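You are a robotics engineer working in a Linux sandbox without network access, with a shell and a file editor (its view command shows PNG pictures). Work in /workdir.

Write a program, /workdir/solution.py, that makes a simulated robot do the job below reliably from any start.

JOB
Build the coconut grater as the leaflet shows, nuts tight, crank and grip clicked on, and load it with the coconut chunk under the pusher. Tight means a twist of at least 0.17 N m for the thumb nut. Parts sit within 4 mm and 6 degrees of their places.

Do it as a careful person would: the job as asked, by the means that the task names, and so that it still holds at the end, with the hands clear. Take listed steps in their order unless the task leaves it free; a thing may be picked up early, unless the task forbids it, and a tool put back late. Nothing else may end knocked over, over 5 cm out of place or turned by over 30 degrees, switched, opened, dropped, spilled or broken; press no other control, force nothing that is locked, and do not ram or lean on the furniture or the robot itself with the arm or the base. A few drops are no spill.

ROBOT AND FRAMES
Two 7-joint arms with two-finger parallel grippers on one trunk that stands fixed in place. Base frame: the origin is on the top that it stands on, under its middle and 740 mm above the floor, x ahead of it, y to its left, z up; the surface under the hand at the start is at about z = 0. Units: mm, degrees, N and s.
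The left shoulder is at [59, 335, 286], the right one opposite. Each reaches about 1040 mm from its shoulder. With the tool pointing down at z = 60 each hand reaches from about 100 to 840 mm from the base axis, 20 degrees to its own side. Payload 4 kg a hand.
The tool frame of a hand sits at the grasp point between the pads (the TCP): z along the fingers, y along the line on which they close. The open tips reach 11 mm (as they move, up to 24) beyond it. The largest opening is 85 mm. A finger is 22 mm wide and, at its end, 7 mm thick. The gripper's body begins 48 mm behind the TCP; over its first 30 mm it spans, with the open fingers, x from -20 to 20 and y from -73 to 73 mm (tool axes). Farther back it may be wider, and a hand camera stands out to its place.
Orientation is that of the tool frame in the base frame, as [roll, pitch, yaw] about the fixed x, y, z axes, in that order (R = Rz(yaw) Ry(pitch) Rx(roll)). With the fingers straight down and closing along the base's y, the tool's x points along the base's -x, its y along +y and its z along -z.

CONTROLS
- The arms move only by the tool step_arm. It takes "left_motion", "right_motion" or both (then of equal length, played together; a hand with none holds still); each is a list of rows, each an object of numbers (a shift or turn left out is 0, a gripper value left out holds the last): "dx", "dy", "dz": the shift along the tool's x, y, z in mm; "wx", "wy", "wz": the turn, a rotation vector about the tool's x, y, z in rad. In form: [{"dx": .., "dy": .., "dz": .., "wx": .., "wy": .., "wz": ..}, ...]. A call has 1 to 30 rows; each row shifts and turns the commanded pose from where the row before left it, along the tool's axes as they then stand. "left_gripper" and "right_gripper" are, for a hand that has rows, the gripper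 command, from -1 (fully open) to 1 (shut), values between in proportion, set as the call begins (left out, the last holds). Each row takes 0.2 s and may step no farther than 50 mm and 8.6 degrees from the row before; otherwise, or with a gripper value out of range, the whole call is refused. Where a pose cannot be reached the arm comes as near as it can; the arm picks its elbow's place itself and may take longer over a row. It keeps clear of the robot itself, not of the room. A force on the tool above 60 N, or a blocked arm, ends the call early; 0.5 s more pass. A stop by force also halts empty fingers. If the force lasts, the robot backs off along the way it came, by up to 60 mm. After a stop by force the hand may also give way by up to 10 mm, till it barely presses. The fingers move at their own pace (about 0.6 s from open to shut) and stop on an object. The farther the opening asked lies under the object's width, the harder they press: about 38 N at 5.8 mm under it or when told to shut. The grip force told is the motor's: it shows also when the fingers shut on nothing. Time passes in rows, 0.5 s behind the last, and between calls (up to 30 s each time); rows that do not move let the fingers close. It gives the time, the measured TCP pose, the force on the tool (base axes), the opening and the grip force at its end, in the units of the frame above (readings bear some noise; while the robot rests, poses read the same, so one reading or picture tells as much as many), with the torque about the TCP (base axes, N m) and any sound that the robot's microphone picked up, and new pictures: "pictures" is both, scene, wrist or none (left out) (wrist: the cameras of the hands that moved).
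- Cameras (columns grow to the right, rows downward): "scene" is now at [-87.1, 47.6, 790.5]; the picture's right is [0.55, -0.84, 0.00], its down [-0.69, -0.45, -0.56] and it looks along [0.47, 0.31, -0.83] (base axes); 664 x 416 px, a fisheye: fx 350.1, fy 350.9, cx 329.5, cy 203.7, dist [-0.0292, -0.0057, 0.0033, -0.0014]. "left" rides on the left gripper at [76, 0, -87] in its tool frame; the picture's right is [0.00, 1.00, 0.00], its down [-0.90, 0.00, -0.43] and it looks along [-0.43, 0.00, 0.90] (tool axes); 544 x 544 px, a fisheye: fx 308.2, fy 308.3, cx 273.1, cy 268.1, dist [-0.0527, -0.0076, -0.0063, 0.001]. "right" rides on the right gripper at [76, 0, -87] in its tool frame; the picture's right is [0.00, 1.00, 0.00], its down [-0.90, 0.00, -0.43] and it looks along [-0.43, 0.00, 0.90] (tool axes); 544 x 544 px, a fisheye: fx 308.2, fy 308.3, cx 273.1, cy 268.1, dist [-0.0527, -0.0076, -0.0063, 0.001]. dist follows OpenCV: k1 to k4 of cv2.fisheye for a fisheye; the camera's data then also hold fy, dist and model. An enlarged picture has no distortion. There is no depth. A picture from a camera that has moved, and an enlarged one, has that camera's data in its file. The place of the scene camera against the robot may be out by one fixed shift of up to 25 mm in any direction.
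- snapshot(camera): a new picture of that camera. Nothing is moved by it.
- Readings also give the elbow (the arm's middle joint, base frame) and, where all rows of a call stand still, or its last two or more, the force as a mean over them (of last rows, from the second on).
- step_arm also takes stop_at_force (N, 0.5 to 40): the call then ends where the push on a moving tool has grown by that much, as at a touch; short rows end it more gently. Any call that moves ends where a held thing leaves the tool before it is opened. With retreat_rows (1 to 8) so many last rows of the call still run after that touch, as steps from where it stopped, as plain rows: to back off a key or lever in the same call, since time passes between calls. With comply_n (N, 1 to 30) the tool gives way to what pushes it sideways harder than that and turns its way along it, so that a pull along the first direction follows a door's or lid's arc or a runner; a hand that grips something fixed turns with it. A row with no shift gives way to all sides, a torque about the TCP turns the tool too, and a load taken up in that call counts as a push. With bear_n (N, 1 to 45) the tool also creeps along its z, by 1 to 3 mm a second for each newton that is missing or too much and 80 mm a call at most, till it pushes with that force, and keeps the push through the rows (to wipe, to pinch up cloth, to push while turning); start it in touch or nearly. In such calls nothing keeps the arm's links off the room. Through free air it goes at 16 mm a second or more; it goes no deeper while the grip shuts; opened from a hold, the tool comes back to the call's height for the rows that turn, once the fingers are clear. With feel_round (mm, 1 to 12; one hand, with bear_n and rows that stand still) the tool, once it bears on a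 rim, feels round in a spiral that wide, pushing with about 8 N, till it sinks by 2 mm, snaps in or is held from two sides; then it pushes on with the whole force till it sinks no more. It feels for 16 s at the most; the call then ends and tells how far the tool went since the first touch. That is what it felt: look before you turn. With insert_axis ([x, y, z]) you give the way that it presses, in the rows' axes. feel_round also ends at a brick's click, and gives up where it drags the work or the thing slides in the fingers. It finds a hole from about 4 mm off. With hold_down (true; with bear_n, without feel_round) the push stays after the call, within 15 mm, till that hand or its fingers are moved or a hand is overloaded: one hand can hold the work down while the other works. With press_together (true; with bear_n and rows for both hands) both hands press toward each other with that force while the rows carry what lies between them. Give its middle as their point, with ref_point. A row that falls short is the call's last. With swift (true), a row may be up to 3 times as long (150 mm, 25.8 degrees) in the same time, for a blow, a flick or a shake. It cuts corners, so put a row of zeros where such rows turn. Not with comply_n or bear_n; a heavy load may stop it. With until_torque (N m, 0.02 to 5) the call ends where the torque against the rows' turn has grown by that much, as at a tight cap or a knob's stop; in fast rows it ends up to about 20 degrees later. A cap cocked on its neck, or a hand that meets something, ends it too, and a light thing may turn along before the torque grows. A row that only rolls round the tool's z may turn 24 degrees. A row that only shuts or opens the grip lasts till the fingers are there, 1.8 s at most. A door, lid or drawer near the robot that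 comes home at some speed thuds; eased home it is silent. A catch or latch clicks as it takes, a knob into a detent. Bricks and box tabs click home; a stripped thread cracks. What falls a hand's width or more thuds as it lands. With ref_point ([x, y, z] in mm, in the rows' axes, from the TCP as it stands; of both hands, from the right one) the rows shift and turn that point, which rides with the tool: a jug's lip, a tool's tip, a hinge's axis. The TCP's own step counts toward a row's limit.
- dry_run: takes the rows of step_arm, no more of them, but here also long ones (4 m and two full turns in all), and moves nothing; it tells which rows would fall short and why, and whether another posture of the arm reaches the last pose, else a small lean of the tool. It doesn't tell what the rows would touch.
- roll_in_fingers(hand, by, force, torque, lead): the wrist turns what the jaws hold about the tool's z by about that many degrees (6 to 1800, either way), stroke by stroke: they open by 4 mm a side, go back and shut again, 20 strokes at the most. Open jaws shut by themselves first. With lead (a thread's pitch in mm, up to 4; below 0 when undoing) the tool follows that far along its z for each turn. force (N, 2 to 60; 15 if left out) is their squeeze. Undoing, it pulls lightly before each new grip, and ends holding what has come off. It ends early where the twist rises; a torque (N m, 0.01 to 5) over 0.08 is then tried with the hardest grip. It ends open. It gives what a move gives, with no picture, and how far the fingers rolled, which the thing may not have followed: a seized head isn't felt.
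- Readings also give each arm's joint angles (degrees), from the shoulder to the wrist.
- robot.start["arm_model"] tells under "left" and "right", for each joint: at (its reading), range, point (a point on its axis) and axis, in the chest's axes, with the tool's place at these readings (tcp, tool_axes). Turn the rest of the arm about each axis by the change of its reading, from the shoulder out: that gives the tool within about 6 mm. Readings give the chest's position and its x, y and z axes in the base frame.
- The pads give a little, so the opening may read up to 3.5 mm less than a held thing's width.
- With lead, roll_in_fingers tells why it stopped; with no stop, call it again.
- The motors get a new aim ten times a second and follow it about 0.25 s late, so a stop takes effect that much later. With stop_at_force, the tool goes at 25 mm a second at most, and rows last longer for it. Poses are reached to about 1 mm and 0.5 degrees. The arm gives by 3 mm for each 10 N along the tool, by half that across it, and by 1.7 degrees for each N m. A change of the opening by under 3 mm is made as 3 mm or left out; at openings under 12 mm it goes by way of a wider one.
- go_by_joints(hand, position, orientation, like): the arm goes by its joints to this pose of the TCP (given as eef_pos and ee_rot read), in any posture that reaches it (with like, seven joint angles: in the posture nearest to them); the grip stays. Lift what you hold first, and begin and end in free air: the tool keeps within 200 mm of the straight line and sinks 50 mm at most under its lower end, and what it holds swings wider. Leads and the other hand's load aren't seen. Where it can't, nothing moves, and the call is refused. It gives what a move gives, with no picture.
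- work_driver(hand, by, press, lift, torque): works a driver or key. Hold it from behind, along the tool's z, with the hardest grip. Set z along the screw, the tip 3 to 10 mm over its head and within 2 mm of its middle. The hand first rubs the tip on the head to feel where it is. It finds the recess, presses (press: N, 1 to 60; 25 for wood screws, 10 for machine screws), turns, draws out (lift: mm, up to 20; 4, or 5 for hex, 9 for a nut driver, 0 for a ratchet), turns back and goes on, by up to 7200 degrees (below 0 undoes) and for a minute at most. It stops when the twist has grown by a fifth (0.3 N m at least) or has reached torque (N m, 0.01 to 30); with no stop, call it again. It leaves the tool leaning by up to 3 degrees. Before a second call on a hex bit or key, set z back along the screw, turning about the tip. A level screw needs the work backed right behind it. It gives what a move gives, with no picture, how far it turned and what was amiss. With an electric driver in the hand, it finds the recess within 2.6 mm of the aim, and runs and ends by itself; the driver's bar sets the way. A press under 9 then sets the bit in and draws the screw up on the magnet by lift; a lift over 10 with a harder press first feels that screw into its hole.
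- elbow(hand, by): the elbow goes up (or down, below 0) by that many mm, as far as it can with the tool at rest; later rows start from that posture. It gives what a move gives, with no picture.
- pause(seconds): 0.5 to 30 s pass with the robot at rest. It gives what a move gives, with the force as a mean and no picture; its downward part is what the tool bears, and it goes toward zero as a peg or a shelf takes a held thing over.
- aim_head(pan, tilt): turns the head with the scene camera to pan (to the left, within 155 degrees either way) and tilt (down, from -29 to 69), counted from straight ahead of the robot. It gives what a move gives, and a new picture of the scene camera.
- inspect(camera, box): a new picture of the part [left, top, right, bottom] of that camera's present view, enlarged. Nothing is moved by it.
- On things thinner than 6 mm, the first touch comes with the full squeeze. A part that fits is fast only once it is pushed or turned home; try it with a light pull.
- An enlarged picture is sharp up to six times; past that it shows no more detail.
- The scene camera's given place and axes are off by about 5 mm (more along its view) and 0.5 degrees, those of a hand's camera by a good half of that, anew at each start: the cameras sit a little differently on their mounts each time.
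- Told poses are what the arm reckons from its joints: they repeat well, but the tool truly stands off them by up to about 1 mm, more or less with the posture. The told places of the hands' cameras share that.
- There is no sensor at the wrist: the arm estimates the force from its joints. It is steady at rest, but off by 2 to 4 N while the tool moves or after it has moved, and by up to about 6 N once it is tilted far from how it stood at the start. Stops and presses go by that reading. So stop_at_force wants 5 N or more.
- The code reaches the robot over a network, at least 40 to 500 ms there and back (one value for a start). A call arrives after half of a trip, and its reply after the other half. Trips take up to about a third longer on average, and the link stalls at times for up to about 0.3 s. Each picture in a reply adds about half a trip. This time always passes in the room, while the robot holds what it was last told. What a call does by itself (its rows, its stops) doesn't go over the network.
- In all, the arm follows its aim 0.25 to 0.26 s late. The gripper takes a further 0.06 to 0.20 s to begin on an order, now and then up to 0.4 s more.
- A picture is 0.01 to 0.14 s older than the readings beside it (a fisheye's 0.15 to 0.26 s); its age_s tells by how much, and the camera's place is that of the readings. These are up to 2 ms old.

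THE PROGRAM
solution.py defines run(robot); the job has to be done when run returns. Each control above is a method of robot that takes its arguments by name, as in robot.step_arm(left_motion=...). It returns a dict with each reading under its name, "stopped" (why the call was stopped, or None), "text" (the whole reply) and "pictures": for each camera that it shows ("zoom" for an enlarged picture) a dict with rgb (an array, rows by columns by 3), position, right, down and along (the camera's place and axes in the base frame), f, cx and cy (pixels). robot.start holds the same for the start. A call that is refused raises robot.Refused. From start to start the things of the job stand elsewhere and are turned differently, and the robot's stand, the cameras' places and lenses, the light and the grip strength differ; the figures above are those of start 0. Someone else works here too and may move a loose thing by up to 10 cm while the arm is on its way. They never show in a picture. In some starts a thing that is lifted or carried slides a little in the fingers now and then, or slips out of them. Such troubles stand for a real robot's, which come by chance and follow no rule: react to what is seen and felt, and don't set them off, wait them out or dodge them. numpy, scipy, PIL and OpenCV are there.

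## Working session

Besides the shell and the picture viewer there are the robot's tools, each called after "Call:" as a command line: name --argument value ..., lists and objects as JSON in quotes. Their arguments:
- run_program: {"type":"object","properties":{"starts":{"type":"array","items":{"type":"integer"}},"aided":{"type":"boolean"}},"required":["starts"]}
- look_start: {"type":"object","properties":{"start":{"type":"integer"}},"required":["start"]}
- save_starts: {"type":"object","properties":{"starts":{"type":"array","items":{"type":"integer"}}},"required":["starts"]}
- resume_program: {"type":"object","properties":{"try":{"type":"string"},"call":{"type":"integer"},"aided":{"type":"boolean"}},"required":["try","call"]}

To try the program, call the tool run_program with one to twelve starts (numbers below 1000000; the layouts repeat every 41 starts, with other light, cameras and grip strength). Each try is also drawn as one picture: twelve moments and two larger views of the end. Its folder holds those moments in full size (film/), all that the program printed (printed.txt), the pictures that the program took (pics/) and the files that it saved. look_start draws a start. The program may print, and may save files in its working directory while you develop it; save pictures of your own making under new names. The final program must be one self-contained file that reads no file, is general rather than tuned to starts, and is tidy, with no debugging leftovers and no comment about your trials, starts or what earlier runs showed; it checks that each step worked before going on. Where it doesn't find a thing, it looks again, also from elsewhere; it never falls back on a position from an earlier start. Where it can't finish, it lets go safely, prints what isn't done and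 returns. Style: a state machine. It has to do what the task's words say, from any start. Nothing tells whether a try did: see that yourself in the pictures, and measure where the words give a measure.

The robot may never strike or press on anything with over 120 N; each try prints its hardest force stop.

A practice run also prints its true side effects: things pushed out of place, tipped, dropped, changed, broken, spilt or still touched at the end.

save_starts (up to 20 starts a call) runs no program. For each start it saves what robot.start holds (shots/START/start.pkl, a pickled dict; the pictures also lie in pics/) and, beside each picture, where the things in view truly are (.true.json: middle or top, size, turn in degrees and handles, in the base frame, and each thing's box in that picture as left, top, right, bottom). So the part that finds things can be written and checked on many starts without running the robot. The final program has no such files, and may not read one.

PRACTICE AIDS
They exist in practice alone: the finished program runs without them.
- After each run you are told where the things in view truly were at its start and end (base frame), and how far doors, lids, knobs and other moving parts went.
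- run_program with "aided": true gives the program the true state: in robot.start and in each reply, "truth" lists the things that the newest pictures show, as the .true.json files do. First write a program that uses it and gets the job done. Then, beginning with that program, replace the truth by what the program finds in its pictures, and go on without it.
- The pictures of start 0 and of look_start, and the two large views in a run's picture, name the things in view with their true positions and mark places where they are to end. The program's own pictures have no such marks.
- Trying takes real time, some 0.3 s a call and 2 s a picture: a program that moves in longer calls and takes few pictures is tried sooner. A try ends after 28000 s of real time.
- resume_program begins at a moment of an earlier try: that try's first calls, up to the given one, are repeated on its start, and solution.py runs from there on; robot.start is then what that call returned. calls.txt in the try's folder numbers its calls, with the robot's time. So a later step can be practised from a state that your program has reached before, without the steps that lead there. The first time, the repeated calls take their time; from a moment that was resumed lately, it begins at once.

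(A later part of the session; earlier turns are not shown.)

```bash
cd /workdir; cat src/a_geom.py src/b_shapes.py src/c_parts.py
```

```text
import copy
import math
from dataclasses import dataclass, field, replace
from enum import Enum, auto

import cv2
import numpy as np
from scipy.ndimage import binary_fill_holes, binary_opening, median_filter
from scipy.sparse.csgraph import dijkstra
from scipy.spatial import ConvexHull
from scipy.spatial.transform import Rotation

# ----------------------------------------------------------------------------
# Poses are 4 x 4 matrices; lengths are in mm, angles in degrees.
# ----------------------------------------------------------------------------

X, Y, Z = np.eye(3)


def unit(v):
    v = np.asarray(v, float)
    return v / np.maximum(np.linalg.norm(v, axis=-1, keepdims=True), 1e-12)


def pose(position=(0, 0, 0), rotation=None):
    T = np.eye(4)
    T[:3, 3] = position
    if rotation is not None:
        T[:3, :3] = rotation
    return T


def shift(x=0.0, y=0.0, z=0.0):
    return pose((x, y, z))


def turn(axis, degrees):
    return pose(rotation=Rotation.from_rotvec(unit(axis) * math.radians(degrees)).as_matrix())


def inverse(T):
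    return pose(-T[:3, :3].T @ T[:3, 3], T[:3, :3].T)


def apply(T, points):
    return np.asarray(points, float) @ T[:3, :3].T + T[:3, 3]


def moved(T, offset):
    return pose(T[:3, 3] + offset, T[:3, :3])


def from_twist(twist):
    return pose(twist[:3], Rotation.from_rotvec(twist[3:]).as_matrix())


def to_twist(T):
    return np.concatenate([T[:3, 3], Rotation.from_matrix(T[:3, :3]).as_rotvec()])


def gap(A, B):
    """Distance and angle between two poses."""
    twist = to_twist(inverse(A) @ B)
    return np.linalg.norm(twist[:3]), math.degrees(np.linalg.norm(twist[3:]))


def angle_between(a, b):
    return math.degrees(math.acos(np.clip(unit(a) @ unit(b), -1, 1)))


def heading(v):
    return math.degrees(math.atan2(v[1], v[0]))


def wrap(degrees):
    return (degrees + 180) % 360 - 180


def swing(a, b):
    """The least turn that takes direction a to direction b."""
    return turn(np.cross(a, b) + 1e-9 * X, angle_between(a, b))


def tool_pose(position, fingers, camera_side):
    """A tool pose from the way its fingers point and the side that its camera is on."""
    z = unit(fingers)
    x = unit(np.asarray(camera_side, float) - z * (z @ camera_side))
    return pose(position, np.column_stack([x, np.cross(z, x), z]))


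def level(degrees):
    return np.array([math.cos(math.radians(degrees)), math.sin(math.radians(degrees)), 0.0])


# ----------------------------------------------------------------------------
# Shapes: triangle meshes with the edges that a camera can see.
# ----------------------------------------------------------------------------

@dataclass
class Piece:
    vertices: np.ndarray
    faces: np.ndarray
    lines: list = field(default_factory=list)

    def placed(self, T):
        lines = [(apply(T, a), apply(T, b), T[:3, :3] @ n) for a, b, n in self.lines]
        return Piece(apply(T, self.vertices), self.faces, lines)


def loft(rings):
    """A closed skin over rings of equally many points."""
    rings = np.array(rings, float)
    count, size = rings.shape[:2]
    i, j = np.mgrid[:count - 1, :size].reshape(2, -1)
    a, b = i * size + j, i * size + (j + 1) % size
    faces = np.concatenate([np.stack([a, b, b + size], 1), np.stack([a, b + size, a + size], 1)])
    vertices = rings.reshape(-1, 3)
    same = (np.linalg.norm(vertices[:, None] - vertices, axis=2) < 1e-6).argmax(1)
    faces = same[faces]
    faces = faces[(faces != np.roll(faces, 1, 1)).all(1)]
    return Piece(vertices, faces if np.linalg.det(vertices[faces]).sum() > 0 else faces[:, ::-1])


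def lathe(profile, sides=32):
    """Turns (radius, z) points about z; with four sides the radius is half the square's width."""
    t = (np.arange(sides) + 0.5) * 2 * np.pi / sides
    scale = math.sqrt(2) if sides == 4 else 1.0
    return loft([np.stack([r * scale * np.cos(t), r * scale * np.sin(t), np.full(sides, z)], 1)
                 for r, z in profile])


def block(low, high, rounding=0.0):
    middle, half = np.add(high, low) / 2, np.subtract(high, low) / 2
    if not rounding:
        cube = lathe([(0, -1), (1, -1), (1, 1), (0, 1)], 4)
        return Piece(middle + cube.vertices * half, cube.faces)
    ball = unit([(i, j, k) for i in range(5) for j in range(5) for k in range(5) if i + j + k == 4])
    signs = np.array([(i, j, k) for i in (-1, 1) for j in (-1, 1) for k in (-1, 1)])
    pattern = (signs[:, None] * (3 + ball)).reshape(-1, 3)
    hull = ConvexHull(pattern)
    faces = hull.simplices.copy()
    inward = np.linalg.det(pattern[faces]) < 0
    faces[inward] = faces[inward, ::-1]
    core = half - rounding
    lines = []
    for corner in signs:
        for axis in np.eye(3)[corner > 0]:
            normal = unit(corner * (1 - axis))
            lines.append((middle + corner * core + rounding * normal,
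                          middle + (corner - 2 * axis) * core + rounding * normal, normal))
    return Piece(middle + (signs[:, None] * (core + rounding * ball)).reshape(-1, 3), faces, lines)


def arch(inner, outer, x0, x1):
    """A wall between two (y, z) outlines, from x0 to x1."""
    rings = [np.array([(x0, *a), (x1, *a), (x1, *b), (x0, *b)]) for a, b in zip(inner, outer)]
    return loft([np.tile(rings[0].mean(0), (4, 1)), *rings, np.tile(rings[-1].mean(0), (4, 1))])


def mark(centre, normal, radius):
    """A circle drawn on a surface: the rim of a hole."""
    T = pose(centre) @ swing(Z, normal)
    points = apply(T, [radius * level(a) for a in range(0, 361, 20)])
    lines = [(a, b, unit(normal)) for a, b in zip(points, points[1:])]
    return Piece(np.zeros((0, 3)), np.zeros((0, 3), int), lines)


def seam(radius, z):
    """A line drawn round a turned surface."""
    lines = [(radius * level(a) + z * Z, radius * level(a + 15) + z * Z, level(a + 7.5)) for a in range(0, 360, 15)]
    return Piece(np.zeros((0, 3)), np.zeros((0, 3), int), lines)


def unhidden(points, eye, triangles):
    """Tells which points no triangle hides from the eye."""
    seen = np.ones(len(points), bool)
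    if not len(points) or not len(triangles):
        return seen
    a, b, c = (triangles - eye).transpose(1, 0, 2)
    volume = np.einsum('ij,ij->i', a, np.cross(b, c))
    a, b, c, volume = (v[volume < 0] for v in (a, b, c, volume))
    rays = points - eye
    rays = (rays * (1 - 0.6 / np.linalg.norm(rays, axis=1, keepdims=True))).astype(np.float32)
    sides = [rays @ (np.cross(p, q) / volume[:, None]).T.astype(np.float32) for p, q in ((a, b), (b, c), (c, a))]
    inside = (sides[0] >= 0) & (sides[1] >= 0) & (sides[2] >= 0) & (sides[0] + sides[1] + sides[2] > 1)
    return ~inside.any(1)


class Shape:
    CREASE = math.cos(math.radians(32))

    def __init__(self, pieces):
        self.pieces = pieces
        ends, normals, marked = [], [], []
        for piece in pieces:
            v, f = piece.vertices, piece.faces
            face_normals = unit(np.cross(v[f[:, 1]] - v[f[:, 0]], v[f[:, 2]] - v[f[:, 0]]))
            sides = {}
            for face, n in zip(f.tolist(), face_normals):
                for k in range(3):
                    sides.setdefault(tuple(sorted((face[k], face[k - 1]))), []).append(n)
            for (i, j), n in sides.items():
                ends.append((v[i], v[j]))
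                normals.append((n[0], n[-1]))
                marked.append(False)
            for a, b, n in piece.lines:
                ends.append((a, b))
                normals.append((n, n))
                marked.append(True)
        self.ends, self.normals, self.marked = np.array(ends), np.array(normals), np.array(marked)
        self.bend = np.einsum('ij,ij->i', self.normals[:, 0], self.normals[:, 1])
        self.lengths = np.linalg.norm(self.ends[:, 1] - self.ends[:, 0], axis=1)
        self.triangles = np.concatenate([p.vertices[p.faces] for p in pieces])
        self.corners = np.unique(self.triangles.reshape(-1, 3).round(2), axis=0)
        self.low, self.high = self.corners.min(0), self.corners.max(0)
        self.middle = (self.low + self.high) / 2
        self.radius = np.linalg.norm(self.corners - self.middle, axis=1).max()

    def skin(self, eye, count=400):
        """Points spread evenly over the surface that the eye sees."""
        a, b, c = self.triangles.transpose(1, 0, 2)
        run = np.cumsum(np.maximum((np.cross(b - a, c - a) * unit(eye - a)).sum(1), 0))
        faces = np.searchsorted(run, (np.arange(count) + 0.5) * run[-1] / count)
        shares = np.random.default_rng(0).dirichlet((1, 1, 1), count)
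        points = np.einsum('ij,ijk->ik', shares, self.triangles[faces])
        return points[unhidden(points, eye, self.triangles)]

    def outline(self, eye, count):
        """About count points on the edges seen from the eye: points, directions, on the silhouette."""
        facing = np.einsum('ikj,ij->ik', self.normals, unit(eye - self.ends.mean(1)))
        front = facing > 0
        silhouette = (front[:, 0] != front[:, 1]) & (self.bend < 0.9999)
        inner = front.all(1) & ((self.bend < self.CREASE) | (self.marked & (facing[:, 0] > 0.3)))
        edges = np.flatnonzero(silhouette | inner)
        run = np.cumsum(self.lengths[edges])
        along = (np.arange(count) + 0.5) * run[-1] / count
        k = np.searchsorted(run, along)
        edges = edges[k]
        t = (run[k] - along) / self.lengths[edges]
        a, b = self.ends[edges, 0], self.ends[edges, 1]
        points = a + t[:, None] * (b - a)
        seen = unhidden(points, eye, self.triangles)
        return points[seen], unit(b - a)[seen], silhouette[edges][seen]


# ----------------------------------------------------------------------------
# The gripper and the parts of the kit, each in a frame of its own.
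# ----------------------------------------------------------------------------

OPEN = 85.0


def tip_reach(width):
    """How far beyond the TCP the finger tips are at this opening."""
    return 24.2 - 57.15 * (1 - math.sqrt(1 - ((width / 2 - 5.6) / 57.15) ** 2))


def pads(width):
    tip = tip_reach(width)
    side = [(11, tip - 37.5)] + [(6 + 5 * math.cos(a), tip - 5 + 5 * math.sin(a)) for a in np.linspace(0, np.pi / 2, 5)]
    side += [(-x, z) for x, z in side[::-1]]
    pieces = []
    for sign in (1, -1):
        inner, outer = sign * (width / 2 + 0.2), sign * (width / 2 + 6.85)
        pieces.append(loft([[(0, inner, tip - 15)] * len(side), [(x, inner, z) for x, z in side],
                            [(x, outer, z) for x, z in side], [(0, outer, tip - 15)] * len(side)]))
    return pieces


def linkage(width):
    """Triangles round all of the gripper but its pads: what it hides from its own camera."""
    tip, face = tip_reach(width), width / 2
    pieces = [block((-20, -42, -100), (20, 42, -48))]
    for sign in (1, -1):
        sections = [(8, face + 7, face + 14, tip - 6), (9, face + 7, face + 14, tip - 37),
                    (15, face - 1, face + 31, tip - 39), (20, 5, 72, -78)]
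        rings = [[(x, sign * a, z), (-x, sign * a, z), (-x, sign * b, z), (x, sign * b, z)] for x, a, b, z in sections]
        pieces.append(loft([[np.mean(rings[0], 0)] * 4, *rings, [np.mean(rings[-1], 0)] * 4]))
    return np.concatenate([p.vertices[p.faces] for p in pieces])


def hand_spheres(width):
    """Spheres (x, y, z, radius) in the tool frame that cover the hand, with a little room to spare."""
    tip, face = tip_reach(width), width / 2
    balls = []
    for s in (1, -1):
        balls += [(x, s * (face + 3.5), tip - back, 3.6) for x in (-7.2, 0, 7.2) for back in (3.8, 12, 22, 33)]
        balls += [(0, s * (face + 7), tip - back, 7.5) for back in (13, 22, 32)]
        knuckle, elbow = np.array([face + 21, tip - 46]), np.array([58 + face * 0.1, -72 - face * 0.35])
        for x in (-6, 6):
            balls.append((x, s * (face + 7), tip - 44, 9))
            balls += [(x, s * y, z, 10.5) for y, z in np.linspace(knuckle, elbow, 4)]
        balls += [(0, s * 22, -68, 22), (0, s * 24, -90, 25), (64, s * 24, -158, 28)]
    balls += [(0, 0, -68, 22), (0, 0, -120, 42), (0, 0, -155, 46), (-38, 0, -105, 26),
              (88, 0, -104, 25), (55, 0, -116, 16), (64, 0, -158, 28)]
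    return np.array(balls)


@dataclass
class Grasp:
    """The tool's pose in a part's frame. A grasp that is not for fitting only serves to set the part down."""
    tool: np.ndarray
    width: float
    opening: float
    cost: float
    fitting: bool = True


def grasps(point, fingers, closing, width, depth, tilts=(0,), spare=14.0, cost=0.0, best_tilt=0.0, best_side=0):
    """Grasps that put a point of the part between the pads, depth mm from their tips.

    The tool is tilted about the closing line, and its camera is on either side.
    """
    found = []
    for tilt in tilts:
        z = turn(closing, tilt)[:3, :3] @ fingers
        tip = np.add(point, z * (depth - 6 * abs(math.sin(math.radians(tilt)))))
        for side in (1, -1):
            tool = tool_pose(tip - z * tip_reach(width), z, side * np.cross(closing, z))
            price = cost + (abs(tilt - best_tilt) / 25) ** 1.5 + (1.5 if side == -best_side else 0)
            found.append(Grasp(tool, width, min(width + spare, OPEN), price))
    return found


def all_round(point, closing, width, depth=7.0, step=22.5, cost=0.0):
    """Grasps for setting a part down, from every side round a closing line."""
    first = unit(np.cross(closing, X if abs(closing[0]) < 0.5 else Y))
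    return [replace(grasp, fitting=False) for angle in np.arange(0, 360, step)
            for grasp in grasps(point, turn(closing, angle)[:3, :3] @ first, closing, width, depth, cost=cost + 1)]


def shaft_grasps():
    """The drum's shaft, held aslant with a corner of the pads next to the collar."""
    found = []
    for tilt, cost in ((45, 0), (35, 0.6), (55, 0.3), (65, 1.0), (25, 2.0), (75, 2.5), (90, 3.0)):
        z = turn(Y, tilt)[:3, :3] @ -Z
        x = np.cross(Y, z)
        corner = np.array([0, 0, 75.3]) - 6 * x * np.sign(-x[2])
        for side in (1, -1):
            found.append(Grasp(tool_pose(corner + z * (5 - tip_reach(12)), z, side * x), 12, 32, cost))
    return found


def about_z(count):
    return [turn(Z, 360 * k / count) for k in range(count)]


def half_circle(radius, z, side):
    t = np.linspace(0, np.pi, 17)
    return np.stack([radius * np.cos(t), z + side * radius * np.sin(t)], 1)


def housing(z, side):
    """The half pipe of the cradle or the hood, with its notched end wall."""
    notch = ([(7, z + side * 6.5 * k / 4) for k in range(4)] + [(7 - 14 * k / 8, z + side * 6.5) for k in range(9)]
             + [(-7, z + side * 6.5 * k / 4) for k in (3, 2, 1, 0)])
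    outer = half_circle(32, z, side)
    return [arch(half_circle(25.7, z, side), outer, -28, 22), arch(notch, outer, 22, 28)]


def tube(inner, outer, bottom, top, sides):
    return lathe([(inner, bottom), (outer, bottom), (outer, top), (inner, top), (inner, bottom)], sides)


def box(low, high):
    return np.add(high, low) / 2, np.subtract(high, low) / 2, 0.0


def rod(radius, bottom, top, x=0.0, y=0.0):
    return np.array([x, y, (bottom + top) / 2]), np.array([radius, radius, (top - bottom) / 2]), radius


def resting(shape, down):
    """The pose, centred on the origin, in which a shape lies on the table with about that side down."""
    planes = ConvexHull(shape.corners).equations
    plane = planes[(planes[:, :3] @ unit(down)).argmax()]
    T = shift(0, 0, -plane[3]) @ swing(plane[:3], -Z)
    return moved(T, -apply(T, shape.middle) * (1, 1, 0))


@dataclass(eq=False)
class Kind:
    """A kind of part: its looks, its solids, how it may be held and how it lies on the table.

    paints: (colour, from which z on). downs: the sides that it can lie on, the usual ones first.
    par: the share of its edges that a good picture shows. twin: a turn that looks the same
    from above, and the directions from which it does not.
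    """
    label: str
    paints: list
    par: float
    shape: Shape
    solids: list
    symmetries: list
    grasps: list
    downs: list
    usual: int = 1
    turned: bool = False
    twin: tuple = None

    def __post_init__(self):
        self.rests = [resting(self.shape, down) for down in self.downs]


def make_kinds():
    both = (1, -1)
    leans = (0, 15, -15, 30, -30, 45, -45)
    ends = [(s, 0, 0.9) for s in both]
    return {
        'base': Kind(
            'base', [('green', 0)], 0.7,
            Shape([block((-95, -60, 1.8), (95, 60, 15.8), 3), tube(14.5, 21.5, 15.8, 46, 4).placed(shift(40)),
                   tube(29, 31.8, 15.8, 20.1, 32).placed(shift(-33)),
                   *(mark((40, s * 21.5, 31.7), s * Y, 3.5) for s in both)]),
            [box((-95, -60, 0), (95, 60, 16)), box((18.5, -21.5, 16), (61.5, 21.5, 46)), rod(32, 16, 20, -33)],
            about_z(1), grasps((40, 0, 46), -Z, X, 43, 26, (0, 15, -15)), [-Z]),
        'bowl': Kind(
            'catch bowl', [('white', 0)], 0.6,
            Shape([lathe([(0, 0), (26.4, 0), (26.4, 5), (37.3, 15.5), (40.8, 28), (43.2, 42.5), (40.1, 42.5),
                          (37.8, 28), (34.3, 16.5), (22.6, 3.1), (0, 3.1)], 40)]),
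            [rod(27, 0, 8), rod(39, 8, 22), rod(43.3, 22, 42.5)], about_z(12),
            grasps((39.6, 0, 34.5), turn(Y, 10)[:3, :3] @ -Z, turn(Y, 10)[:3, :3] @ X, 4, 8, leans[:5], spare=18),
            [-Z, Z], turned=True),
        'post': Kind(
            'post', [('steel', 0)], 0.85,
            Shape([lathe([(0, 0), (12.5, 0), (13.95, 2), (13.95, 85), (9, 85), (9, 99), (7, 101), (0, 101)], 4),
                   *(mark((0, s * 13.95, 16), s * Y, 4) for s in both)]),
            [box((-14, -14, 0), (14, 14, 85)), box((-9, -9, 85), (9, 9, 101))], about_z(2),
            [g for closing in (X, Y) for g in grasps((0, 0, 74), -Z, closing, 28, 10, leans + (60, -60))
             + all_round((0, 0, 50), closing, 28, step=45)],
            [-Z, X, Y], twin=(turn(Z, 90), [(a, b, 1.3) for a in both for b in both])),
        'pin': Kind(
            'lock pin', [('steel', -51), ('brass', 0)], 0.75,
            Shape([block((-9, -9, 0), (9, 9, 20), 1.5), lathe([(0, 0), (3, 0), (3, -46), (1.2, -51), (0, -51)], 20)]),
            [box((-9, -9, 0), (9, 9, 20)), rod(3, -51, 0)], about_z(4),
            grasps((0, 0, 13.5), -Y, X, 18, 7, (0, 15, 30, 45), best_tilt=20, best_side=-1)
            + all_round((0, 0, 10), X, 18, 5.5),
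            [-Y, Z]),
        'cradle': Kind(
            'drum cradle', [('green', 0)], 0.75,
            Shape([*housing(49.5, -1), block((-16.6, -16.6, 0), (16.6, 16.6, 21)),
                   *(block((-12.1, min(29 * s, 66.1 * s), 42.3), (12.1, max(29 * s, 66.1 * s), 49.3), 0.8) for s in both),
                   *(lathe([(0, 49.3), (3, 49.3), (3, 68.8), (2, 69.8), (0, 69.8)], 16).placed(shift(0, s * 56)) for s in both)]),
            [box((-28, -32, 18), (28, 32, 49.5)), box((-17, -17, 0), (17, 17, 18)), box((-12, -66, 42), (12, 66, 49.5)),
             *(rod(3, 49, 70, 0, s * 56) for s in both)], about_z(1),
            grasps((0, 0, 49.5), -Z, X, 56, 34.5, spare=16) + grasps((0, 0, 49.5), -Z, X, 56, 36, (15, -15, 28, -28), spare=16)
            + all_round((0, 0, 26), X, 56, 9, 45) + all_round((0, 0, 9), Y, 33, 6, 45)
            + [g for s in both for g in all_round((0, 42 * s, 46), X, 24, 5, 45, 1)],
            [-Z, X, -X, (0, 0.65, -0.76), (0, -0.65, -0.76), (0.6, 0, 0.8), (-0.6, 0, 0.8)],
            twin=(turn(Z, 180), [(s, 0, 1.5) for s in both])),
        'drum': Kind(
            'grater drum', [('steel', 0)], 0.85,
            Shape([lathe([(0, 0), (25.1, 0), (25.1, 53.1), (6, 53.1), (6, 65.3), (10.6, 65.3), (10.6, 68.8), (6, 68.8),
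                          (6, 90.2), (4.3, 92.5), (0, 92.5)])]),
            [rod(25, 0, 53), rod(10.6, 65, 69), rod(6, 53, 92.5)], about_z(24),
            shaft_grasps() + all_round((0, 0, 36), X, 50, step=45), [-Z, X], turned=True),
        'hood': Kind(
            'feed hood', [('green', 0)], 0.72,
            Shape([*housing(0, 1), tube(17.2, 20.7, 24, 77.8, 4),
                   *(block((-12.1, min(29 * s, 66.1 * s), 0.2), (12.1, max(29 * s, 66.1 * s), 7.8), 0.8) for s in both),
                   *(mark((0, s * 56, 7.8), Z, 3.7) for s in both)]),
            [box((-28, -32, 0), (28, 32, 18)), box((-28, -26, 18), (28, 26, 32)), box((-21, -21, 32), (21, 21, 78)),
             box((-12, -66, 0), (12, 66, 8))], about_z(1),
            [g for closing in (X, Y) for g in grasps((0, 0, 62), -Z, closing, 41.5, 12, leans)
             + all_round((0, 0, 52), closing, 41.5, step=45)] + all_round((0, 0, 22), X, 56, 9, 45),
            [-Z, X, -X, Z, (0, 0.84, 0.54), (0, -0.84, 0.54)], twin=(turn(Z, 180), ends)),
        'nut': Kind(
            'thumb nut', [('brass', 0)], 0.88,
            Shape([lathe([(3.3, 0), (8, 0), (8, 12.6), (12.2, 12.6), (12.2, 23.8), (4.3, 23.8), (3.3, 22.7), (3.3, 0)])]),
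            [rod(8, 0, 12.6), rod(12.4, 12.6, 24)], about_z(12),
            grasps((0, 0, 18), -Z, X, 24, 8)[:1] + all_round((0, 0, 18), X, 24, 5)[::2],
            [-Z, Z, X, (0.95, 0, -0.32)], turned=True),
        'crank': Kind(
            'crank', [('steel', 0)], 0.68,
            Shape([lathe([(0, 12), (6.2, 12), (6.2, 1.3), (7.8, 0), (12.1, 0), (12.1, 16.2), (10.9, 17.4), (0, 17.4)]),
                   block((9, -8, 0.2), (78, 8, 8.2), 1.2),
                   lathe([(0, 8.2), (4, 8.2), (4, 29.8), (2.6, 31.4), (0, 31.4)], 20).placed(shift(70))]),
            [rod(12, 0, 17.5), box((9, -8, 0), (78, 8, 8.3)), rod(4, 8, 31.5, 70)], about_z(1),
            [g for up in both for g in grasps((0, 0, 21), -up * Y, up * X, 24, 10, (0, 15, 30), best_tilt=15, best_side=-1)]
            + all_round((30, 0, 4), Z, 8, 5) + all_round((30, 0, 4), Y, 16, 2.5, 45),
            [(0.06, -1, 0), (0.06, 1, 0), -Z, (-0.2, 0, 1)], usual=2),
        'grip': Kind(
            'crank grip', [('wood', 0)], 0.8,
            Shape([lathe([(0, 20), (4.3, 20), (4.3, 1.5), (5.9, 0), (10.1, 0), (10.6, 0.5), (10.6, 26), (12.1, 36.4),
                          (9.2, 44.4), (8, 45.2), (0, 45.2)]), seam(10.65, 26)]),
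            [rod(11, 0, 28), rod(12, 28, 45)], about_z(24),
            grasps((0, 0, 14.5), -Y, X, 21, 8.5, (15, 30, 45), best_tilt=30, best_side=-1) + all_round((0, 0, 16), X, 21, 6),
            [(0, -1, -0.04), -Z, Z], turned=True),
        'chunk': Kind(
            'coconut chunk', [('white', 0), ('brown', 20.7)], 0.88,
            Shape([block((-11.9, -11.9, 0), (11.9, 11.9, 20.8), 2), block((-11.9, -11.9, 20.8), (11.9, 11.9, 23.6), 1.2)]),
            [box((-12, -12, 0), (12, 12, 24))], about_z(4),
            grasps((0, 0, 23.6), -Z, X, 24, 6.5, leans)[::2] + all_round((0, 0, 12), X, 24, 5)[::2],
            [-Z, X, Z]),
        'pusher': Kind(
            'pusher', [('wood', 0)], 0.82,
            Shape([block((-16, -16, 0), (16, 16, 39.8)),
                   lathe([(0, 39.8), (8, 39.8), (8, 51), (14, 54), (14, 64), (8, 69), (0, 69)])]),
            [box((-16, -16, 0), (16, 16, 40)), rod(14, 40, 69)], about_z(4),
            grasps((0, 0, 40), -Z, X, 32, 7.5, leans)[::2] + all_round((0, 0, 24), X, 32)[::2],
            [-Z, X, Z]),
    }
```

```bash
cd /workdir; cat src/d_view.py src/e_room.py
```

```text
# ----------------------------------------------------------------------------
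# Pictures, and the fitting of shapes to the edges in them.
# ----------------------------------------------------------------------------

class View:
    """A picture with its camera; mount is the correction of the camera's told pose."""

    def __init__(self, picture, mount=None):
        axes = np.column_stack([picture['right'], picture['down'], picture['along']])
        self.told = pose(picture['position'], Rotation.from_matrix(axes).as_matrix())
        self.pose = self.told if mount is None else self.told @ mount
        self.focal = np.array([picture['f'], picture.get('fy', picture['f'])], float)
        self.centre = np.array([picture['cx'], picture['cy']], float)
        self.dist = picture.get('dist') if picture.get('model') == 'fisheye' else None
        self.rgb = np.ascontiguousarray(picture['rgb'][..., :3])
        self.size = np.array(self.rgb.shape[1::-1])
        self.screens = np.zeros((0, 3, 3))
        self.cache = {}

    @property
    def eye(self):
        return self.pose[:3, 3]

    def project(self, points):
        p = (np.asarray(points, float) - self.eye) @ self.pose[:3, :3]
        if self.dist is None:
            return p[..., :2] / np.maximum(p[..., 2:], 1e-3) * self.focal + self.centre
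        r = np.maximum(np.linalg.norm(p[..., :2], axis=-1, keepdims=True), 1e-9)
        t = np.arctan2(r, p[..., 2:])
        bent = t * (1 + sum(k * t ** (2 * i + 2) for i, k in enumerate(self.dist)))
        return p[..., :2] / r * bent * self.focal + self.centre

    def on_plane(self, pixels, height):
        """Where pixels of an enlarged picture meet a level plane."""
        flat = (np.asarray(pixels, float) - self.centre) / self.focal
        rays = np.concatenate([flat, np.ones_like(flat[..., :1])], -1) @ self.pose[:3, :3].T
        return self.eye + rays * (height - self.eye[2]) / np.minimum(rays[..., 2:], -1e-3)

    def shows(self, pixels, margin=2):
        return ((pixels >= margin) & (pixels <= self.size - 1 - margin)).all(-1)

    def scale(self, point):
        """Pixels to the mm at that point."""
        return self.focal[0] / max((point - self.eye) @ self.pose[:3, 2], 20.0)

    def smooth(self, sigma):
        """The blurred picture, as brightness and two colour differences."""
        if sigma not in self.cache:
            tone = np.log(cv2.GaussianBlur(self.rgb.astype(np.float32), (0, 0), sigma) + 25)
            mix = np.array([[0.3, 0.45, 0.25], [1.2, -1.2, 0], [0.4, 0.4, -0.8]], np.float32)
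            self.cache[sigma] = tone @ (100 * mix.T)
        return self.cache[sigma]

    def sample(self, pixels, sigma):
        grid = pixels.reshape(len(pixels), -1, 2).astype(np.float32)
        values = cv2.remap(self.smooth(sigma), grid, None, cv2.INTER_LINEAR, borderMode=cv2.BORDER_REPLICATE)
        return values.reshape(*pixels.shape[:-1], 3)


@dataclass
class Match:
    """Edge points of a shape and the picture edges found beside them."""
    points: np.ndarray
    normals: np.ndarray
    targets: np.ndarray
    weights: np.ndarray
    silhouette: np.ndarray
    scale: float

    def errors(self, view, T):
        """Distances in mm from the projected points to their edges."""
        return ((view.project(apply(T, self.points)) - self.targets) * self.normals).sum(1) / self.scale


def match_edges(view, shape, T, reach, count=420):
    """Looks for picture edges within reach (mm) of the shape's edges at pose T."""
    points, directions, silhouette = shape.outline(apply(inverse(T), view.eye), count)
    world = apply(T, points)
    pixels = view.project(world)
    tangents = view.project(apply(T, points + 0.5 * directions)) - pixels
    scale = view.scale(apply(T, shape.middle))
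    keep = view.shows(pixels, 4) & (np.linalg.norm(tangents, axis=1) > 0.1 * scale)
    keep[keep] = unhidden(world[keep], view.eye, view.screens)
    points, pixels, tangents, silhouette = points[keep], pixels[keep], unit(tangents[keep]), silhouette[keep]
    normals = tangents[:, ::-1] * (1, -1)
    if not len(points):
        return Match(points, normals, pixels, np.zeros(0), silhouette, scale)
    span = max(reach * scale, 2.0)
    stride = 0.5 if span < 8 else 1.0
    sigma = 0.9 if span < 12 else 1.6
    offsets = np.arange(-math.ceil(span / stride) - 2, math.ceil(span / stride) + 3) * stride
    grid = (pixels[:, None, None] + offsets[:, None, None] * normals[:, None, None]
            + np.array([-2.0, 0.0, 2.0])[:, None] * sigma * tangents[:, None, None])
    profile = view.sample(grid, sigma).mean(2)
    slope = np.linalg.norm(profile[:, 2:] - profile[:, :-2], axis=2) * sigma / stride
    before, here, after = slope[:, :-2], slope[:, 1:-1], slope[:, 2:]
    offsets = offsets[2:-2]
    contrast = np.clip((here - 1.5) / 4.0, 0, 1) * (here >= before) * (here > after)
    merit = contrast * here ** 0.3 * np.exp(-1.5 * (offsets / span) ** 2)
    rows, best = np.arange(len(points)), merit.argmax(1)
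    a, b, c = before[rows, best], here[rows, best], after[rows, best]
    found = offsets[best] + stride * np.clip(0.5 * (a - c) / np.minimum(a - 2 * b + c, -1e-6), -0.5, 0.5)
    return Match(points, normals, pixels + found[:, None] * normals, contrast[rows, best], silhouette, scale)


def edge_maps(view, blur):
    """For each of eight directions, how near each pixel is to an edge that faces that way."""
    if ('maps', blur) not in view.cache:
        tone = view.smooth(0.9 if blur < 2.5 else 1.3)
        gx, gy = (cv2.Sobel(tone, cv2.CV_32F, *order, scale=0.25) for order in ((1, 0), (0, 1)))
        xx, yy, xy = (gx * gx).sum(2), (gy * gy).sum(2), (gx * gy).sum(2)
        facing = 0.5 * np.arctan2(2 * xy, xx - yy)
        slope = np.sqrt(xx + yy) * (0.9 if blur < 2.5 else 1.3)
        u, v = np.meshgrid(*(np.arange(n, dtype=np.float32) for n in view.size))
        ridge = np.ones(slope.shape, bool)
        for s in (1, -1):
            ridge &= slope >= cv2.remap(slope, u + s * np.cos(facing), v + s * np.sin(facing), cv2.INTER_LINEAR)
        strength = np.clip((slope - 2.0) / 5.0, 0, 1) * ridge
        maps = []
        for k in range(8):
            wide = cv2.dilate(strength * np.clip((np.cos(2 * (facing - k * np.pi / 8)) - 0.5) / 0.35, 0, 1).astype(np.float32),
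                              cv2.getStructuringElement(cv2.MORPH_ELLIPSE, (2 * round(blur) + 1,) * 2))
            maps.append(cv2.GaussianBlur(wide, (0, 0), 0.6 * blur))
        view.cache['maps', blur] = np.array(maps)
    return view.cache['maps', blur]


def scan(view, shape, poses, tolerance, count=160):
    """Scores poses of a shape that lie close together by the picture edges under its edges."""
    middle = poses[len(poses) // 2]
    points, directions, _ = shape.outline(apply(inverse(middle), view.eye), count)
    world = apply(middle, points)
    keep = view.shows(view.project(world)) & unhidden(world, view.eye, view.screens)
    if keep.sum() < 12:
        return np.zeros(len(poses))
    maps = edge_maps(view, max(1, round(tolerance * view.scale(apply(middle, shape.middle)))))
    rotations, origins = poses[:, :3, :3].transpose(0, 2, 1), poses[:, None, :3, 3]
    pixels = view.project(points[keep] @ rotations + origins)
    tangents = view.project((points + directions)[keep] @ rotations + origins) - pixels
    bins = np.round(np.arctan2(tangents[..., 0], -tangents[..., 1]) * 8 / np.pi).astype(int) % 8
    u, v = np.clip(np.round(pixels), 0, view.size - 1).astype(int).transpose(2, 0, 1)
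    return maps[bins, v, u].mean(1)


def fit(sights, spread, reaches, start=None):
    """Finds the values that lay shapes on their edges, and the share of edge points that agree.

    A sight is (view, shape, place); place(values) gives the shape's pose. The values are
    expected within spread of zero.
    """
    spread = np.asarray(spread, float)
    values = np.zeros(len(spread)) if start is None else np.array(start, float)
    free = np.flatnonzero(spread)
    prior = 1 / spread[free] ** 2

    def errors(at):
        return np.concatenate([m.errors(view, place(at)) for m, (view, _, place) in zip(matches, sights)])

    for reach in reaches:
        matches = [match_edges(view, shape, place(values), reach) for view, shape, place in sights]
        trust = np.concatenate([m.weights * np.where(m.silhouette, 1.0, 0.6) for m in matches])
        if len(trust) < 12:
            return values, 0.0
        blur = np.concatenate([np.full(len(m.weights), max(0.35 * reach, 0.6 / m.scale)) for m in matches])
        miss = errors(values)
        nudges = 0.01 * spread[free, None] * np.eye(len(spread))[free]
        slopes = np.stack([(errors(values + d) - miss) / d.sum() for d in nudges], 1)
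        for _ in range(3):
            weights = 0.15 * trust / (blur * (1 + (miss / blur) ** 2)) ** 2
            change = -np.linalg.solve(slopes.T @ (slopes * weights[:, None]) + np.diag(prior),
                                      slopes.T @ (weights * miss) + prior * values[free])
            values[free] += change
            miss = miss + slopes @ change
    near = np.concatenate([np.full(len(m.weights), max(0.5, 1.0 / m.scale)) for m in matches])
    return values, float(np.mean(np.concatenate([m.weights for m in matches]) * (np.abs(miss) < near)))


def locate(views, shape, guess, spread, frame=None, seeds=3):
    """Refines a pose; spread is how far it may be off along and about the axes of frame (mm, degrees)."""
    frame = shift(*apply(guess, shape.middle)) if frame is None else frame
    spread = np.concatenate([spread[:3], np.radians(spread[3:])])
    local = inverse(frame) @ guess

    def place(values):
        return frame @ from_twist(values) @ local

    lever = np.linalg.norm(apply(local, shape.corners), axis=1).max()
    extents = 2 * spread * (1, 1, 1, lever, lever, lever)
    pitch = 0.9
    while np.prod(2 * (extents // pitch) + 1) > 4000:
        pitch *= 1.15
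    axes = [np.arange(-(e // pitch), e // pitch + 1) * pitch for e in extents]
    grid = np.stack(np.meshgrid(*axes, indexing='ij'), -1).reshape(-1, 6)
    twists = grid / (1, 1, 1, lever, lever, lever)
    moves = np.tile(np.eye(4), (len(grid), 1, 1))
    moves[:, :3, 3], moves[:, :3, :3] = twists[:, :3], Rotation.from_rotvec(twists[:, 3:]).as_matrix()
    merit = sum(scan(view, shape, frame @ moves @ local, 0.6 * pitch) for view in views) / len(views)
    merit -= 0.01 * ((twists / np.maximum(spread, 1e-9)) ** 2).sum(1)
    results = []
    for _ in range(seeds):
        k = merit.argmax()
        if results and merit[k] < 0.75 * top:
            break
        top = merit[k] if not results else top
        reaches = [r for r in (3.0, 2.0) if r < 1.5 * pitch] + [1.4, 1.0, 0.7]
        values, score = fit([(view, shape, place) for view in views], spread, reaches, twists[k])
        results.append((score - 0.005 * ((values / np.maximum(spread, 1e-9)) ** 2).sum(), score, place(values)))
        merit[np.linalg.norm(grid - grid[k], axis=1) < 2.1 * pitch] = -1
    _, score, found = max(results, key=lambda r: r[0])
    return found, score


# ----------------------------------------------------------------------------
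# The arms' kinematics, and the room that they must keep clear of.
# ----------------------------------------------------------------------------

class Chain:
    """One arm's joints. Angles are in radians here; everything works on whole batches."""

    SWIVELS = np.radians([0, 20, -20, 45, -45, 75, -75, 110, -110])
    LINKS = [(1, 3, t, 58) for t in (0.45, 0.7)] + [(1, 3, 1.0, 66)] + \
            [(3, 5, t, 57) for t in (0.25, 0.5, 0.75)] + [(3, 5, 1.0, 62)] + [(5, 6, t, 52) for t in (0.35, 0.7)]

    def __init__(self, start, side):
        model, chest = start['arm_model'][side], np.array(start['chest position'])
        self.limits = np.radians(model['range'])
        self.points, self.axes = np.array(model['point']) + chest, unit(model['axis'])
        self.tool = pose(np.array(model['tcp']) + chest, Rotation.from_matrix(np.array(model['tool_axes']).T).as_matrix())
        tools, points, axes = self.forward(-np.radians([model['at']]))
        self.tool, self.points, self.axes = tools[0], points[0], axes[0]
        self.signs = np.sign(self.axes[np.arange(7), [2, 1, 2, 1, 2, 1, 2]])
        self.radii = np.array([link[3] for link in self.LINKS], float)

    def forward(self, joints):
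        """Tool poses, and a point and the direction of each joint's axis."""
        count = len(joints)
        rotation, offset = np.tile(np.eye(3), (count, 1, 1)), np.zeros((count, 3))
        points, axes = np.zeros((count, 7, 3)), np.zeros((count, 7, 3))
        for k in range(7):
            points[:, k], axes[:, k] = rotation @ self.points[k] + offset, rotation @ self.axes[k]
            cross = np.cross(np.eye(3), self.axes[k])
            angle = joints[:, k, None, None]
            rotation = rotation @ (np.eye(3) + np.sin(angle) * cross + (1 - np.cos(angle)) * (cross @ cross))
            offset = points[:, k] - rotation @ self.points[k]
        tools = np.tile(np.eye(4), (count, 1, 1))
        tools[:, :3, :3], tools[:, :3, 3] = rotation @ self.tool[:3, :3], rotation @ self.tool[:3, 3] + offset
        return tools, points, axes

    def seeds(self, targets):
        """Rough postures for each target: every swivel of the elbow, with the wrist bent either way."""
        heights = self.points[:, 2]
        upper, fore, hand = heights[3] - heights[1], heights[5] - heights[3], self.tool[2, 3] - heights[5]
        index, swivel = (a.ravel() for a in np.meshgrid(np.arange(len(targets)), self.SWIVELS))
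        wrist = targets[index, :3, 3] - hand * targets[index, :3, 2] - self.points[1]
        bend = np.arccos(np.clip(((wrist ** 2).sum(1) - upper ** 2 - fore ** 2) / (2 * upper * fore), -1, 1))
        vx, vy, vz = fore * np.sin(bend) * np.cos(swivel), fore * np.sin(bend) * np.sin(swivel), upper + fore * np.cos(bend)
        lean = np.arccos(np.clip(wrist[:, 2] / np.hypot(vx, vz), -1, 1)) - np.arctan2(vx, vz)
        pan = np.arctan2(wrist[:, 1], wrist[:, 0]) - np.arctan2(vy, vx * np.cos(lean) + vz * np.sin(lean))
        forearm = (Rotation.from_euler('ZYZ', np.stack([pan, lean, swivel], 1))
                   * Rotation.from_rotvec(bend[:, None] * Y)).as_matrix()
        rest = forearm.transpose(0, 2, 1) @ targets[index, :3, :3] @ self.tool[:3, :3].T
        a, b, c = np.arctan2(rest[:, 1, 2], rest[:, 0, 2]), np.arccos(np.clip(rest[:, 2, 2], -1, 1)), np.arctan2(rest[:, 2, 1], -rest[:, 2, 0])
        joints = np.concatenate([np.stack([pan, lean, swivel, bend, a, b, c], 1),
                                 np.stack([pan, lean, swivel, bend, a + np.pi, -b, c + np.pi], 1)])
        joints = (joints * self.signs + np.pi) % (2 * np.pi) - np.pi
        usable = self.margin(joints) > 0
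        return np.tile(index, 2)[usable], joints[usable]

    def track(self, joints, targets, rounds=4):
        """Moves postures to their targets with the least joint motion; tells which arrive."""
        for _ in range(rounds + 1):
            tools, points, axes = self.forward(joints)
            twist = Rotation.from_matrix(targets[:, :3, :3] @ tools[:, :3, :3].transpose(0, 2, 1)).as_rotvec()
            miss = np.concatenate([(targets[:, :3, 3] - tools[:, :3, 3]) / 300, twist], 1)
            if np.abs(miss).max() < 0.002:
                break
            columns = np.concatenate([np.cross(axes, tools[:, None, :3, 3] - points) / 300, axes], 2)
            step = columns @ np.linalg.solve(columns.transpose(0, 2, 1) @ columns + 2e-3 * np.eye(6), miss[..., None])
            joints = joints + np.clip(step[..., 0], -0.4, 0.4)
        return joints, np.abs(miss).max(1) < 0.01, self.link_spheres(points)

    def link_spheres(self, points):
        return np.stack([points[:, a] + t * (points[:, b] - points[:, a]) for a, b, t, _ in self.LINKS], 1)

    def margin(self, joints):
        """Degrees left before the nearest joint limit."""
        return np.degrees(np.minimum(joints - self.limits[:, 0], self.limits[:, 1] - joints).min(-1))

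    def strain(self, joints):
        """A price for postures near limits or with the wrist straight, and for a swivelled arm."""
        room = np.degrees(np.minimum(joints - self.limits[:, 0], self.limits[:, 1] - joints))
        angles = np.degrees(np.abs(joints))
        return ((np.maximum((30, 20, 30, 15, 30, 18, 30) - room, 0) / 8) ** 2).sum(-1) \
            + (np.maximum(25 - angles[..., 5], 0) / 10) ** 2 \
            + (np.maximum(-np.degrees(joints[..., 1]) * self.signs[1] - 20, 0) / 8) ** 2 \
            + (angles[..., 2] / 70) ** 2 + (angles[..., 4] / 100) ** 2 + (angles[..., 0] / 120) ** 2


class Solids:
    """Boxes, rods and balls, for the distance of spheres from them."""

    def __init__(self, entries=(), balls=()):
        self.entries, self.balls = list(entries), list(balls)

    def add(self, T, solids):
        self.entries += [(T @ shift(*middle), half, radius) for middle, half, radius in solids]
        return self

    def __add__(self, other):
        return Solids(self.entries + other.entries, self.balls + other.balls)

    def hulls(self):
        """The corners of a convex body round each solid."""
        signs = np.array([(a, b, c) for a in (-1, 1) for b in (-1, 1) for c in (-1, 1)])
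        prism = np.array([level(angle) + c * Z for angle in range(0, 360, 30) for c in (-1, 1)])
        return [apply(T, half * (prism if radius else signs)) for T, half, radius in self.entries] \
            + [ball[:3] + ball[3] * prism for ball in self.balls]

    def clearance(self, centres, radii, far=60.0):
        """For each batch of spheres (batches, spheres, 3), the least distance to any solid."""
        least = np.full(len(centres), float(far))
        if not len(centres):
            return least
        centres = centres.astype(np.float32)
        low, high = centres.min(1) - radii.max() - far, centres.max(1) + radii.max() + far
        for T, half, radius in self.entries:
            extent = np.abs(T[:3, :3]) @ half
            near = np.flatnonzero(((high > T[:3, 3] - extent) & (low < T[:3, 3] + extent)).all(1))
            if not len(near):
                continue
            local = np.abs((centres[near] - T[:3, 3].astype(np.float32)) @ T[:3, :3].astype(np.float32))
            if radius:
                across = np.hypot(local[..., 0], local[..., 1]) - radius
            else:
                a, b = local[..., 0] - half[0], local[..., 1] - half[1]
                across = np.hypot(np.maximum(a, 0), np.maximum(b, 0)) + np.minimum(np.maximum(a, b), 0)
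            along = local[..., 2] - half[2]
            distance = np.hypot(np.maximum(across, 0), np.maximum(along, 0)) + np.minimum(np.maximum(across, along), 0)
            least[near] = np.minimum(least[near], (distance - radii).min(1))
        for ball in self.balls:
            near = np.flatnonzero(((high > ball[:3] - ball[3]) & (low < ball[:3] + ball[3])).all(1))
            distance = np.linalg.norm(centres[near] - ball[:3].astype(np.float32), axis=2) - ball[3]
            least[near] = np.minimum(least[near], (distance - radii).min(1))
        return least


def cover(solids, T):
    """Spheres that roughly cover a part's solids, in the frame in which the part has pose T."""
    balls = []
    for middle, half, round_radius in solids:
        radius = max(half.min(), 6.0)
        spans = [np.linspace(-r, r, math.ceil(r / radius) + 1) if r > 0.5 else [0] for r in half - radius]
        points = np.stack(np.meshgrid(*spans), -1).reshape(-1, 3).astype(float)
        if round_radius > radius:
            points[:, :2] /= np.maximum(np.linalg.norm(points[:, :2], axis=1, keepdims=True) / (round_radius - radius), 1)
        balls += [(*p, 1.15 * radius) for p in apply(T, points + middle)]
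    return np.array(balls)


def crowding(clearance, wanted):
    """A price that rises as the clearance falls short of the one wanted, without bound at a touch."""
    return np.where(clearance > 0, 3 * np.maximum(1 - clearance / wanted, 0) ** 2, np.inf)
```

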